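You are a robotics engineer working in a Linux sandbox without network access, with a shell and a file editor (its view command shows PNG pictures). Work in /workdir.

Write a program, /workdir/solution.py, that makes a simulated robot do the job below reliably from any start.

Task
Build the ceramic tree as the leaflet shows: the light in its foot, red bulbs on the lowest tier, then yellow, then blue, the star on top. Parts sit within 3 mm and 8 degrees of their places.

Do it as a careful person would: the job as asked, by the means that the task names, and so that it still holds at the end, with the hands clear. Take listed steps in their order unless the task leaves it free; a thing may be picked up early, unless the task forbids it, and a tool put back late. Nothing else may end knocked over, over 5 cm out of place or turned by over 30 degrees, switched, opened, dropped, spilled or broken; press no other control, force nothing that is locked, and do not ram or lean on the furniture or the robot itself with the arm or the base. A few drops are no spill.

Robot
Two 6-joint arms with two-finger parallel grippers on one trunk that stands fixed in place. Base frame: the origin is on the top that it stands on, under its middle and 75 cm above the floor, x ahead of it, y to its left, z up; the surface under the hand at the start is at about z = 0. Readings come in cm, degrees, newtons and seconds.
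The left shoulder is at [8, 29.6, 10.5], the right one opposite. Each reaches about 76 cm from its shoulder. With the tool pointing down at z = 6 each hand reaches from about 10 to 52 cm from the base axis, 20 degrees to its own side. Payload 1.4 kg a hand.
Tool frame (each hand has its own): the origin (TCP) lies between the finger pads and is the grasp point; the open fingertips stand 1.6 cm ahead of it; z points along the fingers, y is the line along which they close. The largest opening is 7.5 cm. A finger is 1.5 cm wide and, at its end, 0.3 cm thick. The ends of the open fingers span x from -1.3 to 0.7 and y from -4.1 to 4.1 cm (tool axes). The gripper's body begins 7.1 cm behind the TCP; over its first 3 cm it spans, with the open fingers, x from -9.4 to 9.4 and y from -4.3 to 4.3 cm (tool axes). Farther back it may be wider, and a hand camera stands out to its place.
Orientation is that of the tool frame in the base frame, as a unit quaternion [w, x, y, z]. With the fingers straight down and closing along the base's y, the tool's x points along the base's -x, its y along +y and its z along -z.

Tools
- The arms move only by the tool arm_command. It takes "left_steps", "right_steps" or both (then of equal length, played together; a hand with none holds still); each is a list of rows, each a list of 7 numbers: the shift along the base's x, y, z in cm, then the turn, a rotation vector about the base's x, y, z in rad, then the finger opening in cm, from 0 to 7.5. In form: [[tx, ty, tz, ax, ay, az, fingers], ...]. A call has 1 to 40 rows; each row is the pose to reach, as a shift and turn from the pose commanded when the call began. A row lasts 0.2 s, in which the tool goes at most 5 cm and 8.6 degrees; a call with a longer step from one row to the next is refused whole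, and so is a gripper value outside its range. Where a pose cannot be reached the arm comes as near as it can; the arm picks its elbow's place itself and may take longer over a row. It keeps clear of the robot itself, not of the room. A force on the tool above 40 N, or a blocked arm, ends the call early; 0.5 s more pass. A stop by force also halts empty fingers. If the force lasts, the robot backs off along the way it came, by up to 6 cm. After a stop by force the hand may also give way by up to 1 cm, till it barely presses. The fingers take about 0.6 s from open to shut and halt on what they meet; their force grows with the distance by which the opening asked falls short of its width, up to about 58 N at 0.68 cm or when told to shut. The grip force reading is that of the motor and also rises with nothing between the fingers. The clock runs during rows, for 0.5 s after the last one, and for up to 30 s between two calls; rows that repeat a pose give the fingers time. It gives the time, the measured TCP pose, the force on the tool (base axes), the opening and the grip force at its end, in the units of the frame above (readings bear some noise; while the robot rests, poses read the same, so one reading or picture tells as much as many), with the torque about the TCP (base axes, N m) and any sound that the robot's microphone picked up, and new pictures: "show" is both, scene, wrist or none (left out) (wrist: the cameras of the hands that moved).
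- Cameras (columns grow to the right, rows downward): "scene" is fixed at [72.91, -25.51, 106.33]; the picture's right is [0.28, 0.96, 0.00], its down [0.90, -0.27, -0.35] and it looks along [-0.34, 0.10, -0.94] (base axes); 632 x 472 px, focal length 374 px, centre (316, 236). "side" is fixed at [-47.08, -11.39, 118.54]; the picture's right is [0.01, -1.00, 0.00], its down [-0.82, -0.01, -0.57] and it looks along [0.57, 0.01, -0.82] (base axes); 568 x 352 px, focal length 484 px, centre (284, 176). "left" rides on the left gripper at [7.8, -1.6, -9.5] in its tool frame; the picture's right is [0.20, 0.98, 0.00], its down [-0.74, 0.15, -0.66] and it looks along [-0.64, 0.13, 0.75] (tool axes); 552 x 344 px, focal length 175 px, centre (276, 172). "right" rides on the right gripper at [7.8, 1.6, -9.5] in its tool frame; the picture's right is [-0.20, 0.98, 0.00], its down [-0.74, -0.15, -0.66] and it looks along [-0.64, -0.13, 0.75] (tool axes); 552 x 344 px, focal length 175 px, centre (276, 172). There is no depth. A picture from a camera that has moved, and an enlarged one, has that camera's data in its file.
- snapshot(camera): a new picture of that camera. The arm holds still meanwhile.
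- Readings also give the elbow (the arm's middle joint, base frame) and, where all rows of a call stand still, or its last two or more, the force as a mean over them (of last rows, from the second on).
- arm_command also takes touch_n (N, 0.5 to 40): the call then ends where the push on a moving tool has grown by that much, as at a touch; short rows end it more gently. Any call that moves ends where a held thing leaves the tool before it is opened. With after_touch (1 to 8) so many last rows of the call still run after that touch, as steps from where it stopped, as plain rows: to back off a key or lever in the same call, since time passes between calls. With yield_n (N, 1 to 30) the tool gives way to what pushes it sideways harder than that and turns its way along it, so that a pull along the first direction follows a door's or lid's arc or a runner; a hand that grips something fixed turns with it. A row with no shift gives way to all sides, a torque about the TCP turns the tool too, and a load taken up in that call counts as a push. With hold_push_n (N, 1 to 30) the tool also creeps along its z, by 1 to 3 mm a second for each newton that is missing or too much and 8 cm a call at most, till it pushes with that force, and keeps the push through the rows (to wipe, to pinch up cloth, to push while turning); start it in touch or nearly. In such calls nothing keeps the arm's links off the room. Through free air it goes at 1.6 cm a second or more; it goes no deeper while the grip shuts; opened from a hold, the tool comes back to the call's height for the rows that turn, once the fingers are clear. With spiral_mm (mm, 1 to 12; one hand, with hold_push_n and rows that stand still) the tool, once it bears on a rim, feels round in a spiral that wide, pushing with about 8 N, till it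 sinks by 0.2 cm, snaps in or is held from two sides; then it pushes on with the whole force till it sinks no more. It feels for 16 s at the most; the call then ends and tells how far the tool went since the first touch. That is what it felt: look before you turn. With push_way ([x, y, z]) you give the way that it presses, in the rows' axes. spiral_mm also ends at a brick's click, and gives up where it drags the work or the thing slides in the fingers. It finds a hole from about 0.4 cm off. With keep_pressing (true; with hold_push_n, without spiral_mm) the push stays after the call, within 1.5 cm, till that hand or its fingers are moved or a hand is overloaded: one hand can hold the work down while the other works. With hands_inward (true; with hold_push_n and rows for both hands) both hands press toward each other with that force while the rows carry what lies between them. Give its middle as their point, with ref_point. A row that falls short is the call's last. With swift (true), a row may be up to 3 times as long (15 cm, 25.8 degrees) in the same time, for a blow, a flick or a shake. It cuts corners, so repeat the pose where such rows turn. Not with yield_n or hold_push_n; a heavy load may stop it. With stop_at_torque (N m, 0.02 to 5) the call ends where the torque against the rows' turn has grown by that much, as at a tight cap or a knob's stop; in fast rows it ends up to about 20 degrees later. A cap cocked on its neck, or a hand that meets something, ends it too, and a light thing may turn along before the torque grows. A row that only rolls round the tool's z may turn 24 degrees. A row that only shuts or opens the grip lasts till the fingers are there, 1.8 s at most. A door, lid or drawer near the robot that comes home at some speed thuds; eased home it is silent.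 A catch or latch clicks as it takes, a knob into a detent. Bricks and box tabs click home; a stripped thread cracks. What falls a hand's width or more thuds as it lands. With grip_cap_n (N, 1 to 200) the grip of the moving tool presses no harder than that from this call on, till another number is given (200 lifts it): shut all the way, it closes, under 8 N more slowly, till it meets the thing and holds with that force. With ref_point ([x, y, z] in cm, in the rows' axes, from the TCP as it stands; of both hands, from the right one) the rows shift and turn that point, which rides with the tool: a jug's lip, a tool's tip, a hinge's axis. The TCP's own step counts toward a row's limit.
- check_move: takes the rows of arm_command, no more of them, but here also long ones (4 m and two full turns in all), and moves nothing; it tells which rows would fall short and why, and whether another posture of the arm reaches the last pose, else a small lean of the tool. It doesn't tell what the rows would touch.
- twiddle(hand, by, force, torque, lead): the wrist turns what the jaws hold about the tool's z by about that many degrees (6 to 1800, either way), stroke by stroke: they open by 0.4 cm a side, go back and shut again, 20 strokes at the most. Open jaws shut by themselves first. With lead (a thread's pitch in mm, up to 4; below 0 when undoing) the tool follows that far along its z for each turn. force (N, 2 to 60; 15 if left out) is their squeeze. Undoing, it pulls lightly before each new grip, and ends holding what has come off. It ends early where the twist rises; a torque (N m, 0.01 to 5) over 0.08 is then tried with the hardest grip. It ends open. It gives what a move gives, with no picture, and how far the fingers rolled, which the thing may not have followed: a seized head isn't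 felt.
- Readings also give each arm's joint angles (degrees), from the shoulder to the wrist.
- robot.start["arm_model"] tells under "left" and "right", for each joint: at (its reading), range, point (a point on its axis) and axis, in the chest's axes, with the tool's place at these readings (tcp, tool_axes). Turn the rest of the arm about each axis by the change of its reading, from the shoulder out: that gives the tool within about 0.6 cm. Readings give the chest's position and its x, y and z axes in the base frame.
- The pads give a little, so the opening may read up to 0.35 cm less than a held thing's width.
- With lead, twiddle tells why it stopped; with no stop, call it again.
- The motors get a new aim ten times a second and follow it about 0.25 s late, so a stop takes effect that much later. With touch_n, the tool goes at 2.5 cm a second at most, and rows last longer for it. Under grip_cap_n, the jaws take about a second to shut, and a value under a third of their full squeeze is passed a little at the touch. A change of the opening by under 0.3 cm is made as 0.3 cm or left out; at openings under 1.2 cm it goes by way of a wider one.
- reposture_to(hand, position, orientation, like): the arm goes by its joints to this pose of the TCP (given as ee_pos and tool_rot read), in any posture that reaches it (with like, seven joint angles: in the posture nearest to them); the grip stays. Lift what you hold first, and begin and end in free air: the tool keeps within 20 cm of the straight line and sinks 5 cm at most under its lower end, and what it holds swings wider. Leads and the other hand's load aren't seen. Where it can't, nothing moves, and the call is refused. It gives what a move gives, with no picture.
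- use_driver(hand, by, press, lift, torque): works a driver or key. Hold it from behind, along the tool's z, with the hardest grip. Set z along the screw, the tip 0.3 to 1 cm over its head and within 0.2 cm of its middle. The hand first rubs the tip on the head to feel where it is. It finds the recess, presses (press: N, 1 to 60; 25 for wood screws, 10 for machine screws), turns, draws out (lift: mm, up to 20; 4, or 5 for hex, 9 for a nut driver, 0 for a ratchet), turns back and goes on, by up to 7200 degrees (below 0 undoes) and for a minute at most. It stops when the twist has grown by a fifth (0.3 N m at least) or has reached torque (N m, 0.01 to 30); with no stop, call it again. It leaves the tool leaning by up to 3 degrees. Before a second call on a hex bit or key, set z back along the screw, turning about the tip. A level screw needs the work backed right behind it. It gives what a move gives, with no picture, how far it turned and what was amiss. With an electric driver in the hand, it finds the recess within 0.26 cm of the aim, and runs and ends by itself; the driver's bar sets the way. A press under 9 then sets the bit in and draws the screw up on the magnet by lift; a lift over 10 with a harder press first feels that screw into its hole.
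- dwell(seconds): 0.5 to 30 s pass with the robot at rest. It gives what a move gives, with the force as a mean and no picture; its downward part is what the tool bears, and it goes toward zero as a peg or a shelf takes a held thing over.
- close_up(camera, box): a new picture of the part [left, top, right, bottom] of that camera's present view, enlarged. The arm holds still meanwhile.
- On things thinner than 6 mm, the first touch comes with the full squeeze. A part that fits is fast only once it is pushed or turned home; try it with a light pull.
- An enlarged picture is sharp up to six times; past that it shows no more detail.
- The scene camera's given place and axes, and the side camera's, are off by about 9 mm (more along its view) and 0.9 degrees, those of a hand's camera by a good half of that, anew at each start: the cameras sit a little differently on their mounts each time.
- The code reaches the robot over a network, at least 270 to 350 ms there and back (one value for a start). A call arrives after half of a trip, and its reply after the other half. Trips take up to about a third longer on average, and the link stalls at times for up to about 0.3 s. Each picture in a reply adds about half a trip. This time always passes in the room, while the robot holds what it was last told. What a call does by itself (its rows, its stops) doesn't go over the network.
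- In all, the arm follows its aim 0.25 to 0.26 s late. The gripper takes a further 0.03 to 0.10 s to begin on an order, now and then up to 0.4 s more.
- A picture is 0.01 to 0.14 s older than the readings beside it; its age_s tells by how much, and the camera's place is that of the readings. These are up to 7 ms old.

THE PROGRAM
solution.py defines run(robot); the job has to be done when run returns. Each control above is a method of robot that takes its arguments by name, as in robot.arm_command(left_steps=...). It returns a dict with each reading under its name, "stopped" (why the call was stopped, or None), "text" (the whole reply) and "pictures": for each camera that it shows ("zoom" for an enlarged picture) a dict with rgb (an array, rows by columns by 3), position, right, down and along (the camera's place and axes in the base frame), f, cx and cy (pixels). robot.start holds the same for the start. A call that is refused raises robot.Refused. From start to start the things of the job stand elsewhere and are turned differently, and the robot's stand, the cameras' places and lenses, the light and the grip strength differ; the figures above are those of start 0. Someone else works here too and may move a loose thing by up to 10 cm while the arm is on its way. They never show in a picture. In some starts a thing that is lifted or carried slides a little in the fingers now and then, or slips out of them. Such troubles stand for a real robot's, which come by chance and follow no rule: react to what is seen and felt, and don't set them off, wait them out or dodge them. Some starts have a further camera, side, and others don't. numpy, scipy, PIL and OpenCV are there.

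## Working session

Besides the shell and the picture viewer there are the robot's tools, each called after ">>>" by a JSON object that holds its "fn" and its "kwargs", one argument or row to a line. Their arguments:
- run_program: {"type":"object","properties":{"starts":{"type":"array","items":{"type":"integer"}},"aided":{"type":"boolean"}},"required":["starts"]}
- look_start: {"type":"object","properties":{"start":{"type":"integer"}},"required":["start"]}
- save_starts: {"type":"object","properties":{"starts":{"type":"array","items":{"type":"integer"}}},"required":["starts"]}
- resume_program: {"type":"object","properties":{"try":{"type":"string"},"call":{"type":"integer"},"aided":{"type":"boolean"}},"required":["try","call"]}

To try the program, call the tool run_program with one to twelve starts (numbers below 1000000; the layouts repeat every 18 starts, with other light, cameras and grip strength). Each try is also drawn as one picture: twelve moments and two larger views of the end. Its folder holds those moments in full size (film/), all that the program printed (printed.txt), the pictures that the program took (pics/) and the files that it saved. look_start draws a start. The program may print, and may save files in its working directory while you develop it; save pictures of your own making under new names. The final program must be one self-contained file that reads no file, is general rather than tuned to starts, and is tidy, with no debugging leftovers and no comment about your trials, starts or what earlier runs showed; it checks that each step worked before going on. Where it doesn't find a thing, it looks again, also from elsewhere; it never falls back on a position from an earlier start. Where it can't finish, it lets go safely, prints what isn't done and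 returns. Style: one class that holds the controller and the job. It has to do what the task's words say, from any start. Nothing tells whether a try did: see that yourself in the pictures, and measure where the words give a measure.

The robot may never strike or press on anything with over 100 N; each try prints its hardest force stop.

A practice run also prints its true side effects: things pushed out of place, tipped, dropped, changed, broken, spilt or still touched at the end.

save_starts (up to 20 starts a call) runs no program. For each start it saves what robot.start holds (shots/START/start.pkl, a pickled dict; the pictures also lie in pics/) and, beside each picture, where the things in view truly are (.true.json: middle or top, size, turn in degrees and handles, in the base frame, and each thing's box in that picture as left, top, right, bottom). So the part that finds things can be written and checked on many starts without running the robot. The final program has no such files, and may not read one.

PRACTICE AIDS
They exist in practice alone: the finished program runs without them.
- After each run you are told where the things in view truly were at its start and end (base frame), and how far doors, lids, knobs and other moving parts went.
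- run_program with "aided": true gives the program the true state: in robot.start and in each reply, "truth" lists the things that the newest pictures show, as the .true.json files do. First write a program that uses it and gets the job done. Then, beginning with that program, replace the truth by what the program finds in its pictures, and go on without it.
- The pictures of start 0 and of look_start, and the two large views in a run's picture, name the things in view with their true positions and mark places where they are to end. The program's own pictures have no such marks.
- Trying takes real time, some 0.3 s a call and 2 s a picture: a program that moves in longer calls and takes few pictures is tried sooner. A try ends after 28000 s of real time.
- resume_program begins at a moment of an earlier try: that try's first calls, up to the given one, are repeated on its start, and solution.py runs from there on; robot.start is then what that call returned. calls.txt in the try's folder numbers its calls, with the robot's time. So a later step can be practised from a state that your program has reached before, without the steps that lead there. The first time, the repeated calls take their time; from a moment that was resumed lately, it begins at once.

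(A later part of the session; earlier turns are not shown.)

```bash
cd /workdir; cat dev/p1_geom.py dev/p2_things.py dev/p3_filter.py
```

```text
"""Builds the ceramic tree of the leaflet with two soft arms and their cameras.

Every part is a set of convex solids whose outline is fitted to the pictures.  One
Kalman filter holds the places of the parts together with the errors of the arms and
cameras, so that a held part can be steered into its seat by sight.  Lengths are in cm.
"""
import itertools
from types import SimpleNamespace

import cv2
import numpy as np
from scipy.spatial import ConvexHull
from scipy.spatial.transform import Rotation

DEG = np.pi / 180
Z = np.array([0.0, 0.0, 1.0])


# ---------------------------------------------------------------- rigid motions

def shift(x=0.0, y=0.0, z=0.0):
    """Translations as 4x4 matrices; the arguments may be arrays."""
    place = np.stack(np.broadcast_arrays(x, y, z), -1)
    out = np.tile(np.eye(4), place.shape[:-1] + (1, 1))
    out[..., :3, 3] = place
    return out


def turn(axis, angle):
    """Rotations about axis 0, 1 or 2 as 4x4 matrices; the angle may be an array."""
    a, b = (axis + 1) % 3, (axis + 2) % 3
    out = np.tile(np.eye(4), np.shape(angle) + (1, 1))
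    out[..., a, a] = out[..., b, b] = np.cos(angle)
    out[..., b, a] = np.sin(angle)
    out[..., a, b] = -np.sin(angle)
    return out


def inverse(pose):
    out = pose.copy()
    out[..., :3, :3] = np.swapaxes(pose[..., :3, :3], -1, -2)
    out[..., :3, 3:] = -out[..., :3, :3] @ pose[..., :3, 3:]
    return out


def apply(pose, points):
    """Points (n, 3) carried by one pose or by each of many."""
    return np.asarray(points, float) @ np.swapaxes(pose[..., :3, :3], -1, -2) + pose[..., None, :3, 3]


def motion(twist):
    """The pose of a rotation vector followed by a translation."""
    out = shift(*twist[3:])
    out[:3, :3] = Rotation.from_rotvec(twist[:3]).as_matrix()
    return out


def twist_of(pose):
    return np.r_[Rotation.from_matrix(pose[:3, :3]).as_rotvec(), pose[:3, 3]]


def adjoint(pose):
    """Carries a twist from the pose's own frame into the outer one."""
    out = np.kron(np.eye(2), pose[:3, :3])
    out[3:, :3] = np.cross(pose[:3, 3], pose[:3, :3].T).T
    return out


def length(vectors):
    return np.linalg.norm(vectors, axis=-1)


def wrap(angle, period=2 * np.pi):
    return (angle + period / 2) % period - period / 2


def yaw_of(pose):
    return np.arctan2(pose[..., 1, 0], pose[..., 0, 0])


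def attitude(heading, tilt):
    """The tool pointing down, then tilted toward the heading; its camera trails behind."""
    return turn(2, heading) @ turn(1, np.pi - np.asarray(tilt))


# ---------------------------------------------------------------- arm kinematics

UPPER_ARM, FOREARM, FOREARM_RISE, WRIST = 26.4, 24.5, 6.0, 7.4
SHOULDER, FLANGE = (2.0, 0.0, 10.5), (16.63, 0.0, -4.4)
JOINT_RANGE = np.array([[-145, -60, 14.5, -88, -88, -118], [145, 118, 160, 88, 88, 118]]) * DEG
JOINT_AXES = ((2, 1), (1, 1), (1, 1), (1, 1), (2, -1), (0, 1))
JOINT_LAG = np.array([0.2, 0.38, 0.46, 0.32, 0.27, 0.26]) * DEG


def links(base, joints):
    """Frames of the six joints and of the tool, shaped (..., 7, 4, 4)."""
    steps = (shift(*base), shift(*SHOULDER), shift(z=UPPER_ARM) @ turn(1, -np.pi / 2),
             shift(FOREARM, 0, FOREARM_RISE), shift(WRIST), shift())
    frames, frame = [], np.eye(4)
    for k, (step, (axis, sign)) in enumerate(zip(steps, JOINT_AXES)):
        frame = frame @ step @ turn(axis, sign * joints[..., k])
        frames.append(frame)
    frames.append(frame @ shift(*FLANGE) @ turn(1, np.pi / 2))
    return np.stack(frames, -3)


def tool_pose(base, joints):
    return links(base, joints)[..., 6, :, :]


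def solve_joints(base, pose):
    """Elbow-up joint angles for tool poses; a pose out of reach gives a straight elbow."""
    flange = pose @ turn(1, -np.pi / 2) @ inverse(shift(*FLANGE))
    centre = flange[..., :3, 3] - base
    swing = np.arctan2(centre[..., 1], centre[..., 0])
    local = turn(2, -swing) @ flange
    side = -np.arcsin(np.clip(local[..., 1, 0], -1, 1))
    pitch = np.arctan2(-local[..., 2, 0], local[..., 0, 0])
    rest = turn(2, side) @ turn(1, -pitch) @ local
    out = length(centre[..., :2]) - WRIST * np.cos(pitch) - SHOULDER[0]
    up = centre[..., 2] + WRIST * np.sin(pitch) - SHOULDER[2]
    span, lower = np.hypot(out, up), np.hypot(FOREARM, FOREARM_RISE)

    def corner(a, b, opposite):
        return np.arccos(np.clip((a * a + b * b - opposite * opposite) / (2 * a * b), -1, 1))

    shoulder = np.arctan2(out, up) - corner(UPPER_ARM, span, lower)
    elbow = np.pi - corner(UPPER_ARM, lower, span) + np.arctan2(FOREARM_RISE, FOREARM)
    wrist = wrap(pitch - shoulder - elbow + np.pi / 2)
    return np.stack([swing, shoulder, elbow, wrist, side, np.arctan2(rest[..., 2, 1], rest[..., 1, 1])], -1)


def joint_margin(joints):
    return np.minimum(joints - JOINT_RANGE[0], JOINT_RANGE[1] - joints).min(-1)


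def spaced(base, path, step, angle):
    """Joint angles along a path such that the tool goes at most step cm and that angle between two."""
    run = np.r_[0, np.cumsum(abs(np.diff(path, axis=0)).max(1) + 1e-9)]
    marks = np.linspace(0, run[-1], 20 + int(run[-1] / (2 * DEG)))
    poses = tool_pose(base, np.stack([np.interp(marks, run, column) for column in np.transpose(path)], 1))
    moves = inverse(poses[:-1]) @ poses[1:]
    effort = np.maximum(length(moves[:, :3, 3]) / step, Rotation.from_matrix(moves[:, :3, :3]).magnitude() / angle)
    effort = np.r_[0, np.cumsum(effort + 1e-9)]
    marks = np.interp(np.linspace(0, effort[-1], int(effort[-1]) + 2), effort, marks)
    return np.stack([np.interp(marks, run, column) for column in np.transpose(path)], 1)


# ---------------------------------------------------------------- convex solids

def solid(corners, paint=None, blur=0.02, axis=None):
    """The hull of some corners.  A painted solid's outline is tracked, true to within blur.

    axis is the (x, y) of the upright line about which a round solid looks the same when turned.
    """
    corners = np.asarray(corners, float)
    centre = (corners.min(0) + corners.max(0)) / 2
    planes = np.unique(ConvexHull(corners).equations.round(5), axis=0)
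    return SimpleNamespace(corners=corners, planes=planes, centre=centre, paint=paint, blur=blur, axis=axis,
                           radius=length(corners - centre).max())


def lathe(profile, paint=None, blur=0.02, at=(0.0, 0.0), sides=28):
    """A solid of revolution about z from (radius, height) pairs."""
    angles = (np.arange(sides) + 0.5) * 2 * np.pi / sides
    grow = np.sqrt(2) if sides == 4 else 1 + (np.pi / sides) ** 2 / 3
    return solid([(at[0] + r * grow * np.cos(a), at[1] + r * grow * np.sin(a), z)
                  for r, z in profile for a in angles], paint, blur, None if sides == 4 else at)


def disc(radius, z, paint, blur=0.02, **shape):
    return lathe([(radius, z - 0.01), (radius, z)], paint, blur, **shape)


def box(xs, ys, zs, paint=None, blur=0.02):
    return solid(list(itertools.product(xs, ys, zs)), paint, blur)


def rod(start, end, radius):
    cube = np.array(list(itertools.product((-0.6, 0.6), repeat=3)))
    ball = radius * np.vstack([cube, np.eye(3), -np.eye(3)])
    return solid(np.vstack([ball + start, ball + end]))


def cast(eye, rays, scene):
    """How far along each ray the first solid of the scene [(pose, solids)] lies, and its paint."""
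    depth, paint = np.full(len(rays), np.inf), np.full(len(rays), '', object)
    units = rays / length(rays)[:, None]
    for pose, solids in scene:
        origin, local = (eye - pose[:3, 3]) @ pose[:3, :3], units @ pose[:3, :3]
        for piece in solids:
            toward = piece.centre - origin
            near = np.flatnonzero(toward @ toward - (local @ toward) ** 2 < piece.radius ** 2)
            if not len(near):
                continue
            slope = local[near] @ piece.planes[:, :3].T
            reach = -(piece.planes[:, :3] @ origin + piece.planes[:, 3]) / np.where(slope == 0, 1e-12, slope)
            enter = np.where(slope < 0, reach, -np.inf).max(1)
            hit = (enter > 0) & (enter < np.where(slope < 0, np.inf, reach).min(1)) & (enter < depth[near])
            depth[near[hit]], paint[near[hit]] = enter[hit], piece.paint
    return depth, paint


# ---------------------------------------------------------------- outlines in pictures

# Weights on red, green and blue that make a paint brighter than what lies around it.
PAINTS = {'red': (1.0, -1.25, 0.0), 'yellow': (0.5, 0.4, -1.5), 'blue': (-0.7, -0.3, 1.1),
          'green': (-1.2, 1.2, 0.0), 'white': (0.0, 0.0, 1.0), 'dark': (-0.45, -0.35, -0.2),
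          'grey': (-1.2, 0.0, 1.6), 'crease': (0.6, 0.9, 0.5), 'finger': (-0.45, -0.35, -0.2)}
# Pixels by which a glossy paint's edge shows inside its true outline.
SHEEN = {'red': 0.5, 'yellow': 0.5, 'blue': 0.35, 'dark': 0.35, 'white': -0.1}


def project(picture, points):
    """Pixels of points given in the camera's frame."""
    return picture['f'] * points[..., :2] / np.maximum(points[..., 2:], 1e-3) + (picture['cx'], picture['cy'])


def unproject(picture, pixels):
    flat = (np.asarray(pixels, float) - (picture['cx'], picture['cy'])) / picture['f']
    return np.concatenate([flat, np.ones_like(flat[..., :1])], -1)


def in_frame(picture, pixels, border=0.0):
    size = np.array(picture['rgb'].shape[1::-1])
    return ((pixels > border) & (pixels < size - border)).all(-1)


def sample(image, pixels):
    """Bilinear look-up at an (n, m, 2) array of pixels."""
    return cv2.remap(image, (pixels - 0.5).astype(np.float32), None, cv2.INTER_LINEAR,
                     borderMode=cv2.BORDER_REPLICATE)


def outline(picture, pose, solids, scene):
    """The visible outline of painted solids at a pose; pose and scene are in the camera's frame."""
    rows = []
    for number, piece in enumerate(solids):
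        corners = apply(pose, piece.corners)
        if piece.paint is None or corners[:, 2].min() < 1:
            continue
        pixels = project(picture, corners)
        first = cv2.convexHull(pixels.astype(np.float32), returnPoints=False)[:, 0]
        second = np.roll(first, -1)
        sides = pixels[second] - pixels[first]
        run = np.r_[0, np.cumsum(length(sides))]
        count = int(np.clip(run[-1] / 5, 8, 70))
        along = (np.arange(count) + 0.5) * run[-1] / count
        k = np.searchsorted(run, along) - 1
        share = (along - run[k]) / (run[k + 1] - run[k])
        point = piece.corners[first[k]] + share[:, None] * (piece.corners[second[k]] - piece.corners[first[k]])
        normal = sides[k, ::-1] * (1, -1) / length(sides[k])[:, None]
        lever = point[:, :2] if piece.axis is None else np.tile(piece.axis, (count, 1))
        rows.append(np.c_[point, normal, np.full(count, number), lever])
    rows = np.vstack(rows) if rows else np.empty((0, 8))
    paint = np.array([piece.paint for piece in solids], object)[rows[:, 5].astype(int)]
    points = apply(pose, rows[:, :3])
    pixels = project(picture, points)
    beside = pixels + rows[:, 3:5] * np.maximum(1.0, 0.06 * picture['f'] / points[:, 2:])
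    depth, behind = cast(np.zeros(3), unproject(picture, beside), scene + [(pose, solids)])
    free = depth - length(points) > np.where(behind == 'finger', 1.0, -0.25)
    keep = in_frame(picture, pixels, 3) & free & ((behind != paint) | (paint == 'crease'))
    rows, paint = rows[keep], paint[keep]
    return SimpleNamespace(points=rows[:, :3], normals=rows[:, 3:5], levers=rows[:, 6:], pixels=pixels[keep],
                           paint=paint, scale=picture['f'] / points[keep, 2], unsigned=paint == 'crease',
                           blur=np.array([piece.blur for piece in solids])[rows[:, 5].astype(int)],
                           weights=np.array([PAINTS[p] for p in paint]).reshape(-1, 3))


def find_edges(image, edge, reach):
    """For each outline point the offset in pixels of the best step along its normal, and its height."""
    steps = np.arange(-np.ceil(reach.max()) - 2, np.ceil(reach.max()) + 2.1, 0.5)
    along = edge.normals[:, ::-1] * (1, -1)
    places = edge.pixels[:, None] + edge.normals[:, None] * steps[:, None]
    colours = sum(sample(image, places + side * along[:, None]) for side in (-1, 0, 1)) / 3
    profile = np.einsum('nkc,nc->nk', colours, edge.weights)
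    fall = profile[:, :-4] - profile[:, 4:]
    fall[edge.unsigned] = abs(fall[edge.unsigned])
    steps = steps[2:-2]
    peak = (fall[:, 1:-1] >= fall[:, :-2]) & (fall[:, 1:-1] >= fall[:, 2:])
    best = (np.sqrt(np.maximum(fall[:, 1:-1], 0)) * peak
            * np.exp(-0.7 * (steps[1:-1] / reach[:, None]) ** 2)).argmax(1) + 1
    before, height, after = (fall[np.arange(len(best)), best + k] for k in (-1, 0, 1))
    fine = np.clip(0.5 * (before - after) / np.minimum(before - 2 * height + after, -1e-6), -0.5, 0.5)
    return steps[best] + 0.5 * fine + [SHEEN.get(paint, 0) for paint in edge.paint], height


def edge_rates(picture, pose, edge, directions=None):
    """Pixels by which each outline point moves along its normal per unit twist of the body."""
    directions = edge.normals if directions is None else np.tile(directions, (len(edge.points), 1))
    points = apply(pose, edge.points)
    pull = np.c_[directions, -(directions * points[:, :2]).sum(1) / points[:, 2]] * edge.scale[:, None]
    pull = pull @ pose[:3, :3]
    spin = edge.levers[:, 0] * pull[:, 1] - edge.levers[:, 1] * pull[:, 0]
    return np.c_[np.cross(edge.points, pull)[:, :2], spin, pull]


def sweep_outline(picture, pose, spread, solids, scene, planes):
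    """Tries poses on a grid within the spread (a covariance); gives the best and its score.

    planes keeps the smoothed colour planes of the picture from one call to the next.
    """
    edge = outline(picture, pose, solids, scene)
    if len(edge.points) < 10:
        return pose, 0.0
    values, vectors = np.linalg.eigh(spread)
    root = vectors * np.sqrt(np.maximum(values, 0))
    flow = np.stack([edge_rates(picture, pose, edge, way) @ root for way in np.eye(2)], 1)
    values, vectors = np.linalg.eigh(np.einsum('nia,nib->ab', flow, flow) / len(flow))
    root, flow, sigma = root @ vectors, flow @ vectors, np.sqrt(np.maximum(values, 1e-9))
    finest = 1.4 ** np.round(np.log(max(1.0, 0.13 * edge.scale.mean())) / np.log(1.4))
    centre, limits = np.zeros(6), np.where(sigma > 0.1 * sigma[-1], 3.6 * sigma, 0)
    while True:
        step = finest
        while np.prod(2 * np.floor(limits / step) + 1) > 5000:
            step *= 1.4
        counts = (limits / step).astype(int)
        grid = centre + (np.indices(2 * counts + 1).reshape(6, -1).T - counts) * step / sigma
        grid = grid[(grid ** 2).sum(1) < max(14, centre @ centre + 1)]
        total, count = np.zeros(len(grid)), 6.0
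        for paint in set(edge.paint):
            if (paint, step) not in planes:
                plane = picture['rgb'].astype(np.float32) @ np.float32(PAINTS[paint])
                planes[paint, step] = cv2.GaussianBlur(plane, (0, 0), 0.6 * step)
            some = np.flatnonzero(edge.paint == paint)
            some = some[::1 + len(some) // 60]
< truncated lines 327-505 >
...5, 0), (1.5, 2.08)], 'grey'), disc(1.5, 2.09, 'crease'),
                    lathe([(0.8, 2.08), (0.65, 2.27), (0.1, 2.6)], 'yellow', 0.05)], 'white',
                   grip=1.3, width=3.0, force=25, depth=1.2),
    'large tier': tier([(6.87, 0.36), (5.92, 2.0), (4.42, 4.4)], 1.79, 7.19, QUARTER / 2, 'red bulb', 'medium tier'),
    'medium tier': tier([(5.49, 0.28), (4.76, 1.8), (3.41, 4.0)], 1.39, 5.79, 0, 'yellow bulb', 'small tier'),
    'small tier': tier([(4.19, 0.25), (3.52, 1.8), (2.51, 3.6)], 1.03, 4.49, QUARTER / 2, 'blue bulb', 'tip'),
    'tip': tip(),
    'red bulb': bulb('red'), 'yellow bulb': bulb('yellow'), 'blue bulb': bulb('blue'),
    'star': star(), 'board': board(), 'leaflet': leaflet()}

# The leaflet's steps: which kind of part goes onto which.
STEPS = [(guest, host) for host in MODELS for guest in MODELS[host].seats]


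# ---------------------------------------------------------------- the robot's shape

# A finger by stations along it: z, x of its front and back edge, thickness.
FINGER = np.array([(1.21, 0.74, -0.28, 0.28), (1.0, 0.72, -0.55, 0.32), (-0.05, 0.7, -1.7, 0.53),
                   (-1.44, 0.74, -2.84, 0.76), (-5.4, 0.73, -6.04, 2.42)])
PINCH = np.array([0.15, 0.0, 0.8])
GRIPPER = [box((-9.4, 0.8), (-4.6, 4.6), (-8.5, -5.4)), rod((-4.4, 0, -9), (-4.4, 0, -19), 3.6)]
LIMBS = [[lathe([(5.0, 0), (5.0, 14)], sides=8)], [rod((0, 0, 0), (0, 0, UPPER_ARM), 4.2)],
         [rod((0, 0, 0), (4, 0, FOREARM_RISE), 4.2), rod((4, 0, FOREARM_RISE), (FOREARM, 0, FOREARM_RISE), 3.8)],
         [rod((0, 0, 0), (WRIST, 0, 0), 4.5)]]
STAND = [lathe([(4.8, 0), (4.8, 5.5)], sides=12), rod((0, 0, 5), (-19, 0, 59), 2.8),
         rod((-16, -4, 68), (-16, 4, 68), 7.0)] + [box((2.4, 9.6), (y - 10, y + 10), (0, 0.6)) for y in (-30, 30)]

# The arms keep this far from the stand and from each other's base.
KEEP_OUT = STAND + [lathe([(6.0, 0), (6.0, 7.5)], sides=12), rod((0, 0, 5), (-19, 0, 59), 4.0)]
PLINTH = [lathe([(9.5, 0), (9.5, 12)], sides=12)]


def fingers(opening):
    return [solid([(x, side * (opening / 2 + y), z) for z, front, back, thickness in stations
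                   for x in (front, back) for y in (0.028 - 0.043 * z, thickness)], 'finger', blur)
            for side in (-1, 1) for stations, blur in ((FINGER[:4], 0.02), (FINGER[3:], 0.05))]


def hand_balls(opening, lens):
    """Balls (x, y, z, radius) that cover the hand, the bulky parts with some room to spare."""
    finger = [(0.6, 1.07, 0.14), (-0.2, 1.07, 0.14), (0.55, 0.55, 0.2), (-0.85, 0.5, 0.2), (0.45, -0.05, 0.27),
              (-1.45, -0.1, 0.27), (0.35, -1.44, 0.4), (-1.05, -1.44, 0.4), (-2.45, -1.44, 0.4), (0.1, -3.0, 0.8),
              (-1.7, -3.2, 0.8), (-3.5, -3.2, 0.8), (-0.2, -4.8, 1.2), (-2.6, -4.8, 1.2), (-5.0, -4.9, 1.2)]
    return np.array([(x, side * (opening / 2 + r), z, r) for x, z, r in finger for side in (-1, 1)]
                    + [(x, y, -7.0, 2.1) for x in (-7.9, -4.4, -0.7) for y in (-3.2, 0, 3.2)]
                    + [(-4.4, 0, z, 4.6) for z in (-10.5, -14, -18)]
                    + [(*(lens + (0.3, 0, -0.3)), 2.5), (4.0, lens[1] / 2, -10.5, 1.8)])


def limb_balls(frames):
    """Centres of balls of 5.5 cm radius along the upper arm, the forearm and the wrist."""
    return np.concatenate([apply(frames[:, 1], np.outer((12, 19, UPPER_ARM), Z)),
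                           apply(frames[:, 2], [(x, 0, FOREARM_RISE) for x in (4, 11, 18, FOREARM)]),
                           frames[:, None, 4, :3, 3]], 1)


def part_balls(part):
    """Balls that fill a part, in its own frame."""
    radius = min(part.radius, 1.2)
    reach = part.radius - radius
    rings = [(r * np.cos(a), r * np.sin(a), radius, radius)
             for r, angles in ((reach, TURNS[::2]), (reach / 2, TURNS[::4])) if r > 0.5 for a in angles]
    return np.array(rings + [(0, 0, z, radius) for z in (radius, part.height - radius)])


def gaps(centres, radii, pose, solids, horizon):
    """For each row of balls the least gap to some solids, up to the horizon."""
    local = apply(inverse(pose), centres)
    least = np.full(local.shape[:-1], float(horizon))
    for piece in solids:
        rough = length(local - piece.centre) - piece.radius - radii
        near = rough < least
        if near.any():
            exact = (local[near] @ piece.planes[:, :3].T + piece.planes[:, 3]).max(1) - radii[near.nonzero()[-1]]
            least[near] = np.minimum(least[near], np.maximum(rough[near], exact))
    return least.min(-1)


def grasp(part, pose, tilt):
    """The tool's poses on a part at some poses, tilted from the part's axis about the line along which it closes."""
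    tips = np.array([(x, 0, z) for z, *edges, _ in FINGER[:3] for x in edges])
    hold = attitude(0, tilt) @ shift(*-PINCH)
    tool = pose @ shift(z=part.grip - apply(hold, tips)[..., 2].min(-1)) @ hold
    floor = apply(pose, part.corners)[..., 2].min(-1) + 0.17
    return shift(z=np.maximum(floor - apply(tool, tips)[..., 2].min(-1), 0)) @ tool


# ---------------------------------------------------------------- the builder

SLOTS = 56
LEG = 6.0
TILTS = np.arange(-90, 91, 7.5) * DEG
JOINT_OFFSET = np.array([1.2, 1.5, 1.5, 3.0, 1.5, 3.0]) * DEG
JOINT_PLAY = 0.12 * DEG
GROUND = np.array([(x, y, 1.0) for x in range(-8, 86, 4) for y in range(-72, 73, 4)])


def spread_of(tilt, yaw, across, along):
    """The covariance of a twist from deviations in degrees and cm, about and along x, y and z."""
    return np.diag([tilt * DEG, tilt * DEG, yaw * DEG, across, across, along]) ** 2


def slack(part, tilt, slide):
    """The covariance of a part that may have pivoted and slid between the fingers."""
    carry = adjoint(shift(z=part.grip + 0.4))
    return carry @ spread_of(tilt, tilt / 2 if part.period else 0.1, slide, slide) @ carry.T


def picture_pose(picture):
    pose = shift(*picture['position'])
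    pose[:3, :3] = Rotation.from_matrix(np.c_[picture['right'], picture['down'], picture['along']]).as_matrix()
    return pose


def reading_pose(reply, name):
    pose = shift(*reply[name + '_ee_pos'])
    pose[:3, :3] = Rotation.from_quat(np.roll(reply[name + '_tool_rot'], -1)).as_matrix()
    return pose


class TreeBuilder:
    """Keeps an estimate of the scene, steers the arms by it and does the job.

    A step that goes wrong raises RuntimeError; the job then recovers and plans anew.
    """

    def __init__(self, robot):
        self.robot = robot
        self.spread = np.zeros((6 * SLOTS, 6 * SLOTS))
        self.arms, self.cameras, self.things = [], [], []
        self.dice = np.random.default_rng(0)
        self.places, self.last_loss = [(6.0, -30.0), (6.0, 30.0)], (30.0, 0.0)
        for name, side in (('left', 1), ('right', -1)):
            self.add_arm(name, side)
        for name, picture in robot.start['pictures'].items():
            arm = next((arm for arm in self.arms if arm.name == name), None)
            given = inverse(reading_pose(robot.start, name)) @ picture_pose(picture) if arm else picture_pose(picture)
            camera = self.add(self.cameras, given, spread_of(0.4, 0.4, 0.4, 0.8) * (1 if arm else 3.5), arm,
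                              name=name, given=given.copy(), picture=picture, gains=white_balance(picture['rgb']))
            if arm:
                arm.camera = camera
                self.read_picture(arm, picture)

    # ------------------------------------------------------------ the estimate

    def add(self, group, pose, spread, parent=None, **traits):
        """Takes a body into the filter; its pose is told in its parent's frame."""
        taken = {body.slot + k for body in self.arms + self.cameras + self.things for k in range(body.own.shape[1])}
        slot = min(set(range(6 * SLOTS)) - taken)
        body = SimpleNamespace(identity=object(), slot=slot, pose=pose, parent=parent, own=np.eye(6, len(spread)),
                               **traits)
        self.spread[self.span(body)] = self.spread[:, self.span(body)] = 0
        self.loosen(body, spread)
        group.append(body)
        return body

    def add_arm(self, name, side):
        base = np.array([6.0, 30.0 * side, 0.0])
        reading = solve_joints(base, reading_pose(self.robot.start, name))
        arm = self.add(self.arms, None, np.diag(np.r_[JOINT_OFFSET, [JOINT_PLAY] * 6] ** 2), name=name, base=base,
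                       errors=np.zeros(12), reading=reading, command=reading.copy(), held=None, rest=reading,
                       sag=np.zeros(6), barred=[], opening=7.5,
                       sums=np.eye(6, 7) * (0, 0, 0, 0.1, 0.1, 0.1, 0))
        self.read(arm, self.robot.start)

    def add_thing(self, kind, pose, spread):
        return self.add(self.things, pose, spread, kind=kind, model=MODELS[kind], solids=MODELS[kind].solids,
                        seat=None, sightings=0, failures=0)

    def forget(self, thing):
        for guest in self.guests(thing):
            self.forget(guest)
        self.things.remove(thing)

    def lose(self, thing):
        """Forgets a part that has gone, but for the place from which to seek it."""
        self.last_loss = self.world(thing)[:2, 3]
        self.forget(thing)

    def guests(self, host):
        return [thing for thing in self.things if thing.parent is host]

    def root(self, thing):
        """The thing at the bottom of a stack."""
        return self.root(thing.parent) if thing.parent in self.things else thing

    def one(self, kind):
        """The best known thing of a kind, or None."""
        return max((thing for thing in self.things if thing.kind == kind), default=None,
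                   key=lambda thing: (thing.seat is not None, len(self.guests(thing)), thing.sightings))

    @staticmethod
    def span(body):
        return slice(body.slot, body.slot + body.own.shape[1])

    def world(self, body):
        return np.eye(4) if body is None else self.world(body.parent) @ body.pose

    def rates(self, body):
        """How a body's pose, in its own frame, depends on the filter's errors."""
        if body is None:
            return np.zeros((6, 6 * SLOTS))
        rates = adjoint(inverse(body.pose)) @ self.rates(body.parent)
        rates[:, self.span(body)] += body.own
        return rates

    def relation(self, frame, body):
        """A body's pose in another's frame, with its rates and its covariance."""
        pose = inverse(self.world(frame)) @ self.world(body)
        rates = self.rates(body) - adjoint(inverse(pose)) @ self.rates(frame)
        return pose, rates, rates @ self.spread @ rates.T

    def loosen(self, body, spread):
        self.spread[self.span(body), self.span(body)] += spread

    def nudge(self, body, twist):
        """Moves a body's estimate; its errors turn along with its frame."""
        step = motion(twist)
        body.pose = body.pose @ step
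        back = np.kron(np.eye(2), step[:3, :3].T)
        self.spread[self.span(body)] = back @ self.spread[self.span(body)]
        self.spread[:, self.span(body)] = self.spread[:, self.span(body)] @ back.T

    def absorb(self, rates, spread, change, information):
        """The Kalman step, from the change that a picture has made to one relative pose."""
        cross = self.spread @ rates.T
        step = cross @ np.linalg.solve(spread, change)
        self.spread -= cross @ np.linalg.solve(np.eye(6) + information @ spread, information) @ cross.T
        self.spread = (self.spread + self.spread.T) / 2
        for arm in self.arms:
            arm.errors += step[self.span(arm)]
            self.refresh(arm)
        for body in self.cameras + self.things:
            self.nudge(body, step[self.span(body)])

    def rehome(self, thing, parent, pose, kept, spread):
        """Hands a thing over to a new parent at a new pose; the kept projection of its error stays."""
        rates = kept @ self.relation(parent, thing)[1]
        self.spread[self.span(thing)] = rates @ self.spread
        self.spread[:, self.span(thing)] = self.spread @ rates.T
        thing.parent, thing.pose = parent, pose
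        self.loosen(thing, spread)

    def take_over(self, arm, thing):
        """Makes a part that the fingers have closed on, and so centred, a part of the hand."""
        pose = self.relation(arm, thing)[0]
        pose[1, 3] -= apply(pose, [Z * thing.model.grip])[0, 1]
        self.rehome(thing, arm, pose, np.eye(6), slack(thing.model, 3, 0.07))
        arm.held = thing

    def hand_over(self, thing, host, seat):
        """Takes a part that was let go of to be near its seat."""
        self.rehome(thing, host, seat, np.zeros((6, 6)), spread_of(3, 3 if thing.model.period else 0.1, 0.15, 0.3))

    def pin(self, thing, seat):
        """Counts on a part's being in its seat, within the play that it has there."""
        offset = twist_of(inverse(thing.pose) @ seat)
        _, rates, spread = self.relation(thing.parent, thing)
        play = spread_of(2 if thing.model.pegged else 0.4, 3, 0.04 if thing.parent else 1.0, 0.03)
        self.absorb(rates, spread, spread @ np.linalg.solve(spread + play, offset), np.linalg.inv(play))

    def doubt(self, frame, body):
        """How well a body's place in another's frame is known, in cm."""
        return np.sqrt(np.trace(self.relation(frame, body)[2][3:, 3:]))

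    def refresh(self, arm):
        arm.joints = arm.reading + arm.errors[:6] + arm.errors[6:]
        arm.frames = links(arm.base, arm.joints)
        arm.pose = arm.frames[6]
        axes = np.array([sign * frame[:3, axis] for frame, (axis, sign) in zip(arm.frames, JOINT_AXES)])
        arm.own = np.tile(adjoint(inverse(arm.pose)) @ np.c_[axes, np.cross(arm.frames[:6, :3, 3], axes)].T, 2)

    def track(self, arm, pose):
        """Takes in a reading of the tool; the farther a joint has moved, the less its error is known."""
        reading = solve_joints(arm.base, pose)
        moved = abs(reading - arm.reading)
        kept = np.r_[np.ones(6), np.exp(-(moved + 0.2 * moved.max()) / (4 * DEG))]
        self.spread[self.span(arm)] *= kept[:, None]
        self.spread[:, self.span(arm)] *= kept
        self.loosen(arm, np.diag(np.r_[[moved.max() * (0.06 * DEG) ** 2] * 6, (1 - kept[6:] ** 2) * JOINT_PLAY ** 2]))
        arm.reading, arm.errors = reading, arm.errors * kept
        self.refresh(arm)

    def read(self, arm, reply):
        arm.told, arm.width = reading_pose(reply, arm.name), reply[arm.name + '_grip_width']
        arm.solids = fingers(max(arm.width, 0.0)) + GRIPPER
        self.track(arm, arm.told)

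    def read_picture(self, arm, picture):
        """Takes in a hand camera's place, which is steadier than the tool's reading but off by a constant shift."""
        seen, rows = picture_pose(picture), np.c_[arm.told[:3, :3], np.eye(3)]
        arm.sums += rows.T @ np.c_[rows, seen[:3, 3] - arm.told[:3, 3]]
        arm.camera.given[:3, 3], offset = np.linalg.solve(arm.sums[:, :6], arm.sums[:, 6]).reshape(2, 3)
        self.track(arm, shift(*-offset) @ seen @ inverse(arm.camera.given))
```

```bash
cd /workdir; sed -n 325,362p dev/p1_geom.py; sed -n 1,145p dev/p2_things.py
```

```text
            some = np.flatnonzero(edge.paint == paint)
            some = some[::1 + len(some) // 60]
            places = edge.pixels[some, None] + np.swapaxes(flow[some] @ grid.T, 1, 2)
            inner, outer = (sample(planes[paint, step], places + side * step * edge.normals[some, None])
                            for side in (-1.4, 1.4))
            total += np.tanh((abs(inner - outer) if paint == 'crease' else inner - outer) / 50).sum(0)
            count += len(some)
        score = total / count - 0.01 * (grid ** 2).sum(1)
        centre, limits = grid[score.argmax()], np.minimum(limits, 1.2 * step)
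        if step == finest:
            return pose @ motion(root @ centre), score.max()


def fit_outline(picture, pose, expected, spread, solids, scene):
    """Refines a pose on the picture's edges, held by a prior (expected pose, covariance).

    Gives the pose, the picture's information matrix on it, the share of the outline that
    met an edge and the number of outline points; None where too little of it is in view.
    """
    image = cv2.GaussianBlur(picture['rgb'].astype(np.float32), (0, 0), 0.6)
    for width in (0.3, 0.18, 0.1, 0.06):
        edge = outline(picture, pose, solids, scene)
        if len(edge.points) < 10:
            return None
        noise = np.hypot(0.35, edge.blur * edge.scale)
        reach = 1.0 + np.hypot(width, 2 * edge.blur) * edge.scale
        offsets, height = find_edges(image, edge, reach)
        rates, start = edge_rates(picture, pose, edge), twist_of(inverse(expected) @ pose)
        step = np.zeros(6)
        for tolerance in (reach / 2, reach / 4 + noise, 1.5 * noise, 1.5 * noise):
            weight = np.clip(height / 20, 0, 1) / noise ** 2 / (1 + ((offsets - rates @ step) / tolerance) ** 2) ** 2
            information = 0.25 * (rates.T * weight) @ rates
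            pull = 0.25 * (rates.T * weight) @ (offsets + rates @ start)
            step = spread @ np.linalg.solve(np.eye(6) + information @ spread, pull) - start
        pose = pose @ motion(step)
    met = (abs(offsets - rates @ step) < 2.5 * noise) & (height > 10)
    return SimpleNamespace(pose=pose, information=information, count=len(met),
                           share=np.average(met, weights=np.where(edge.unsigned, 0.4, 1.0)))


def colour_masks(rgb):
    """Where each of the parts' colours shows."""
    red, green, blue = cv2.split(cv2.GaussianBlur(rgb.astype(np.float32), (0, 0), 0.7))
    return {'green': (green > 1.06 * red + 2) & (green > blue),
            'white': (blue > 0.78 * red) & (blue > 100) & (red > 0.95 * green),
            'yellow': (blue < 0.45 * green) & (green > 0.62 * red) & (red > 80),
            'red': (red > 1.75 * green) & (red > 75),
            'blue': (blue > 1.25 * red + 4) & (blue > 1.1 * green + 4)}


def white_balance(rgb):
    """Gains that give the table's wood its usual colour."""
    pixels = rgb.reshape(-1, 3)[::7].astype(float)
    wood = pixels[(pixels[:, 0] > 1.12 * pixels[:, 1]) & (pixels[:, 0] > 1.5 * pixels[:, 2]) & (pixels[:, 0] > 80)]
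    return (190, 158, 111) / np.median(wood, 0) if len(wood) > 500 else np.ones(3)


def blobs(mask):
    """The convex outlines of a mask's patches, largest first."""
    closed = cv2.morphologyEx(mask.astype(np.uint8), cv2.MORPH_CLOSE, np.ones((3, 3)))
    _, labels, stats, _ = cv2.connectedComponentsWithStats(closed)
    for label in 1 + np.argsort(-stats[1:, 4])[:40]:
        left, top, width, height, area = stats[label]
        if area >= 14:
            inside = np.argwhere(labels[top:top + height, left:left + width] == label)[:, ::-1] + (left, top)
            yield hull_of((hull_of(inside)[:, None] + [(0, 0.5), (1, 0.5), (0.5, 0), (0.5, 1)]).reshape(-1, 2))


def hull_of(pixels):
    return cv2.convexHull(np.float32(pixels))[:, 0]


def middle_of(hull):
    moments = cv2.moments(hull)
    return np.float32([moments['m10'], moments['m01']]) / max(moments['m00'], 1e-9)


def likeness(first, second):
    """The overlap of two convex outlines laid middle on middle, from 0 to 1."""
    common = cv2.intersectConvexConvex(first - middle_of(first), second - middle_of(second))[0]
    return common / (cv2.contourArea(first) + cv2.contourArea(second) - common)


# ---------------------------------------------------------------- the things

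SPIGOT, SOCKET_TOP, PEG, BOARD_TOP = 1.6, 1.76, 1.07, 1.7
WALL, TABLE_DEPTH = 21.0, 80.0
GAPE = 1.6
QUARTER = np.pi / 2
TURNS = np.arange(24) * np.pi / 12
LYING = shift(z=0.6) @ turn(1, QUARTER) @ shift(z=-1.8)


def model(solids, colour=None, **traits):
    """A kind of thing.  Traits of a part: the height of the fingertips on it (grip), its width
    and the force there, how deep it goes into its seat, the turn after which it looks the same
    (period), and how many such turns have to be tried till it fits (keys)."""
    corners = np.vstack([piece.corners for piece in solids])
    tinted = [piece.corners for piece in solids if piece.paint in (colour, 'crease' if colour == 'green' else 'grey')]
    traits = {'period': 0, 'keys': 1, 'parting': GAPE, 'pegged': False, 'seats': {}, 'rests': shift()[None], **traits}
    return SimpleNamespace(solids=solids, corners=corners, colour=colour, tinted=np.vstack(tinted) if colour else None,
                           height=corners[:, 2].max(), radius=length(corners[:, :2]).max(), **traits)


def spigot(half, foot):
    top = foot + SPIGOT
    return [lathe([(half, foot), (half, top - 0.25), (half - 0.25, top)], 'crease', 0.05, sides=4),
            disc(half + 0.03, top - 0.28, 'crease', 0.05, sides=4)]


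def tier(profile, half, ring, phase, bulb_kind, next_kind):
    top = profile[-1][1]
    places = ring * np.c_[np.cos(phase + TURNS[::6]), np.sin(phase + TURNS[::6])]
    solids = [lathe([(profile[0][0] - 0.35, 0)] + profile, 'green', 0.1)] + spigot(half, top)
    for at in places:
        solids += [lathe([(0.772, 0.26), (0.772, SOCKET_TOP - 0.04), (0.73, SOCKET_TOP - 0.01)], 'white', at=at),
                   disc(0.286, SOCKET_TOP, 'dark', at=at)]
    return model(solids, 'green', grip=top + 0.3, width=2 * half, force=40, depth=SPIGOT, period=QUARTER,
                 rests=turn(2, TURNS[:6]),
                 seats={bulb_kind: shift(*places.T, SOCKET_TOP - PEG), next_kind: shift(z=[top])})


def tip():
    """The tree's tip.  Its sixteen boughs don't tell which way the square socket beneath them is turned."""
    bough = [(middle + r * np.cos(a), r * np.sin(a), z) for a in TURNS[::2]
             for middle, r, z in ((2.5, 0.45, 0), (2.52, 0.51, 0.5), (1.82, 0.4, 1.8))]
    solids = [solid(apply(turn(2, k * QUARTER / 4), bough), 'green', 0.03) for k in range(16)]
    solids += [lathe([(2.5, 0), (1.9, 1.8)]), lathe([(2.18, 1.9), (1.16, 3.47)], 'green', 0.05),
               lathe([(0.875, 3.47), (0.875, 5.02), (0.8, 5.1)], 'crease'), disc(0.31, 5.11, 'dark')]
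    return model(solids, 'green', grip=3.95, width=1.78, force=30, depth=SPIGOT, period=QUARTER / 4, keys=4,
                 seats={'star': shift(z=[4.1])})


def peg(colour):
    return lathe([(0.157, 0), (0.239, 0.17), (0.239, PEG)], colour)


def bulb(colour):
    return model([peg(colour), lathe([(0.59, PEG), (0.6, 2.25), (0.475, 2.85), (0.097, 3.7)], colour, 0.03)], colour,
                 grip=PEG + 0.25, width=1.2, force=20, depth=PEG, parting=0.6, pegged=True,
                 rests=np.concatenate([shift()[None], turn(2, TURNS) @ LYING]))


def star():
    solids = [peg('yellow'), lathe([(0.51, 1.0), (0.51, 2.5)], 'yellow')]
    for angle in np.arange(5) * 72 * DEG:
        kite = [(r * np.sin(angle + side), 3.04 + r * np.cos(angle + side))
                for r, side in ((0, 0), (1.95, 0), (0.91, -36 * DEG), (0.91, 36 * DEG))]
        solids.append(solid([(x, y, z) for x, z in kite for y in (-0.385, 0.385)], 'yellow', 0.03))
    return model(solids, 'yellow', grip=2.65, width=0.8, force=20, depth=1.0, period=np.pi, pegged=True,
                 rests=shift(z=BOARD_TOP - 1.0) @ turn(2, TURNS[:12]))


def board():
    """The peg board; the star's hole is its origin."""
    holes = np.array([(0, 0)] + list(itertools.product(4.6 + 3.7 * np.arange(4), (-3.7, 0, 3.7))))
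    return model([box((-2.6, 18.3), (-5.7, 5.7), (0, BOARD_TOP))]
                 + [disc(0.29, BOARD_TOP + 0.01, 'dark', 0.03, at=at) for at in holes], holes=holes)


def leaflet():
    """The leaning sheet with its green drawings, and the wall behind it."""
    sheet = turn(1, 32 * DEG)
    drawings = np.array([(-5.2, 22.5, 2.1), (-15.1, 21.2, 2.0), (15.1, 13.0, 2.3), (5.0, 12.4, 2.0), (-5.1, 11.8, 2.2),
                         (-15.1, 11.2, 2.0), (15.1, 2.8, 1.9), (-5.1, 4.2, 2.2), (-15.2, 4.5, 3.3)])
    face = apply(sheet, list(itertools.product([0], (-21, 21), (0, 29.7))))
    solids = [solid(np.vstack([face, [(17, -21, 0), (17, 21, 0)]])), box((WALL, 60), (-200, 200), (0, 200))]
    solids += [solid(apply(sheet @ shift(-0.05, y, z) @ turn(1, QUARTER), disc(r, 0, None).corners), 'green', 0.3)
               for y, z, r in drawings]
    paper = list(itertools.product([0], (-19.7, -10.3, 0, 10.3, 19.7), (2.5, 12, 21))) + [(0, 5, 6.5), (0, 5, 24.5)]
    return model(solids, green=apply(sheet, np.c_[np.zeros(9), drawings[:, :2]]), white=apply(sheet, paper),
                 neither=np.vstack([apply(sheet, [(0, 15, 22)]), [(-2, y, 0) for y in range(-18, 19, 9)]]))


MODELS = {
    'foot': model([lathe([(6.62, 0), (6.62, 1.18)]), lathe([(6.62, 1.18), (4.3, 2.15)], 'white'),
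                   lathe([(4.3, 2.15), (3.9, 4.0)], 'dark'), disc(3.9, 4.01, 'crease', 0.05),
                   disc(1.58, 5.61, 'crease', 0.05)] + spigot(2.28, 4.0), 'white',
                  grip=4.3, width=4.56, force=50, depth=0, period=QUARTER,
                  seats={'light': shift(z=[4.4]), 'large tier': shift(z=[4.0])}),
    'light': model([lathe([(1.5, 0), (1.5, 2.08)], 'grey'), disc(1.5, 2.09, 'crease'),
                    lathe([(0.8, 2.08), (0.65, 2.27), (0.1, 2.6)], 'yellow', 0.05)], 'white',
                   grip=1.3, width=3.0, force=25, depth=1.2),
```

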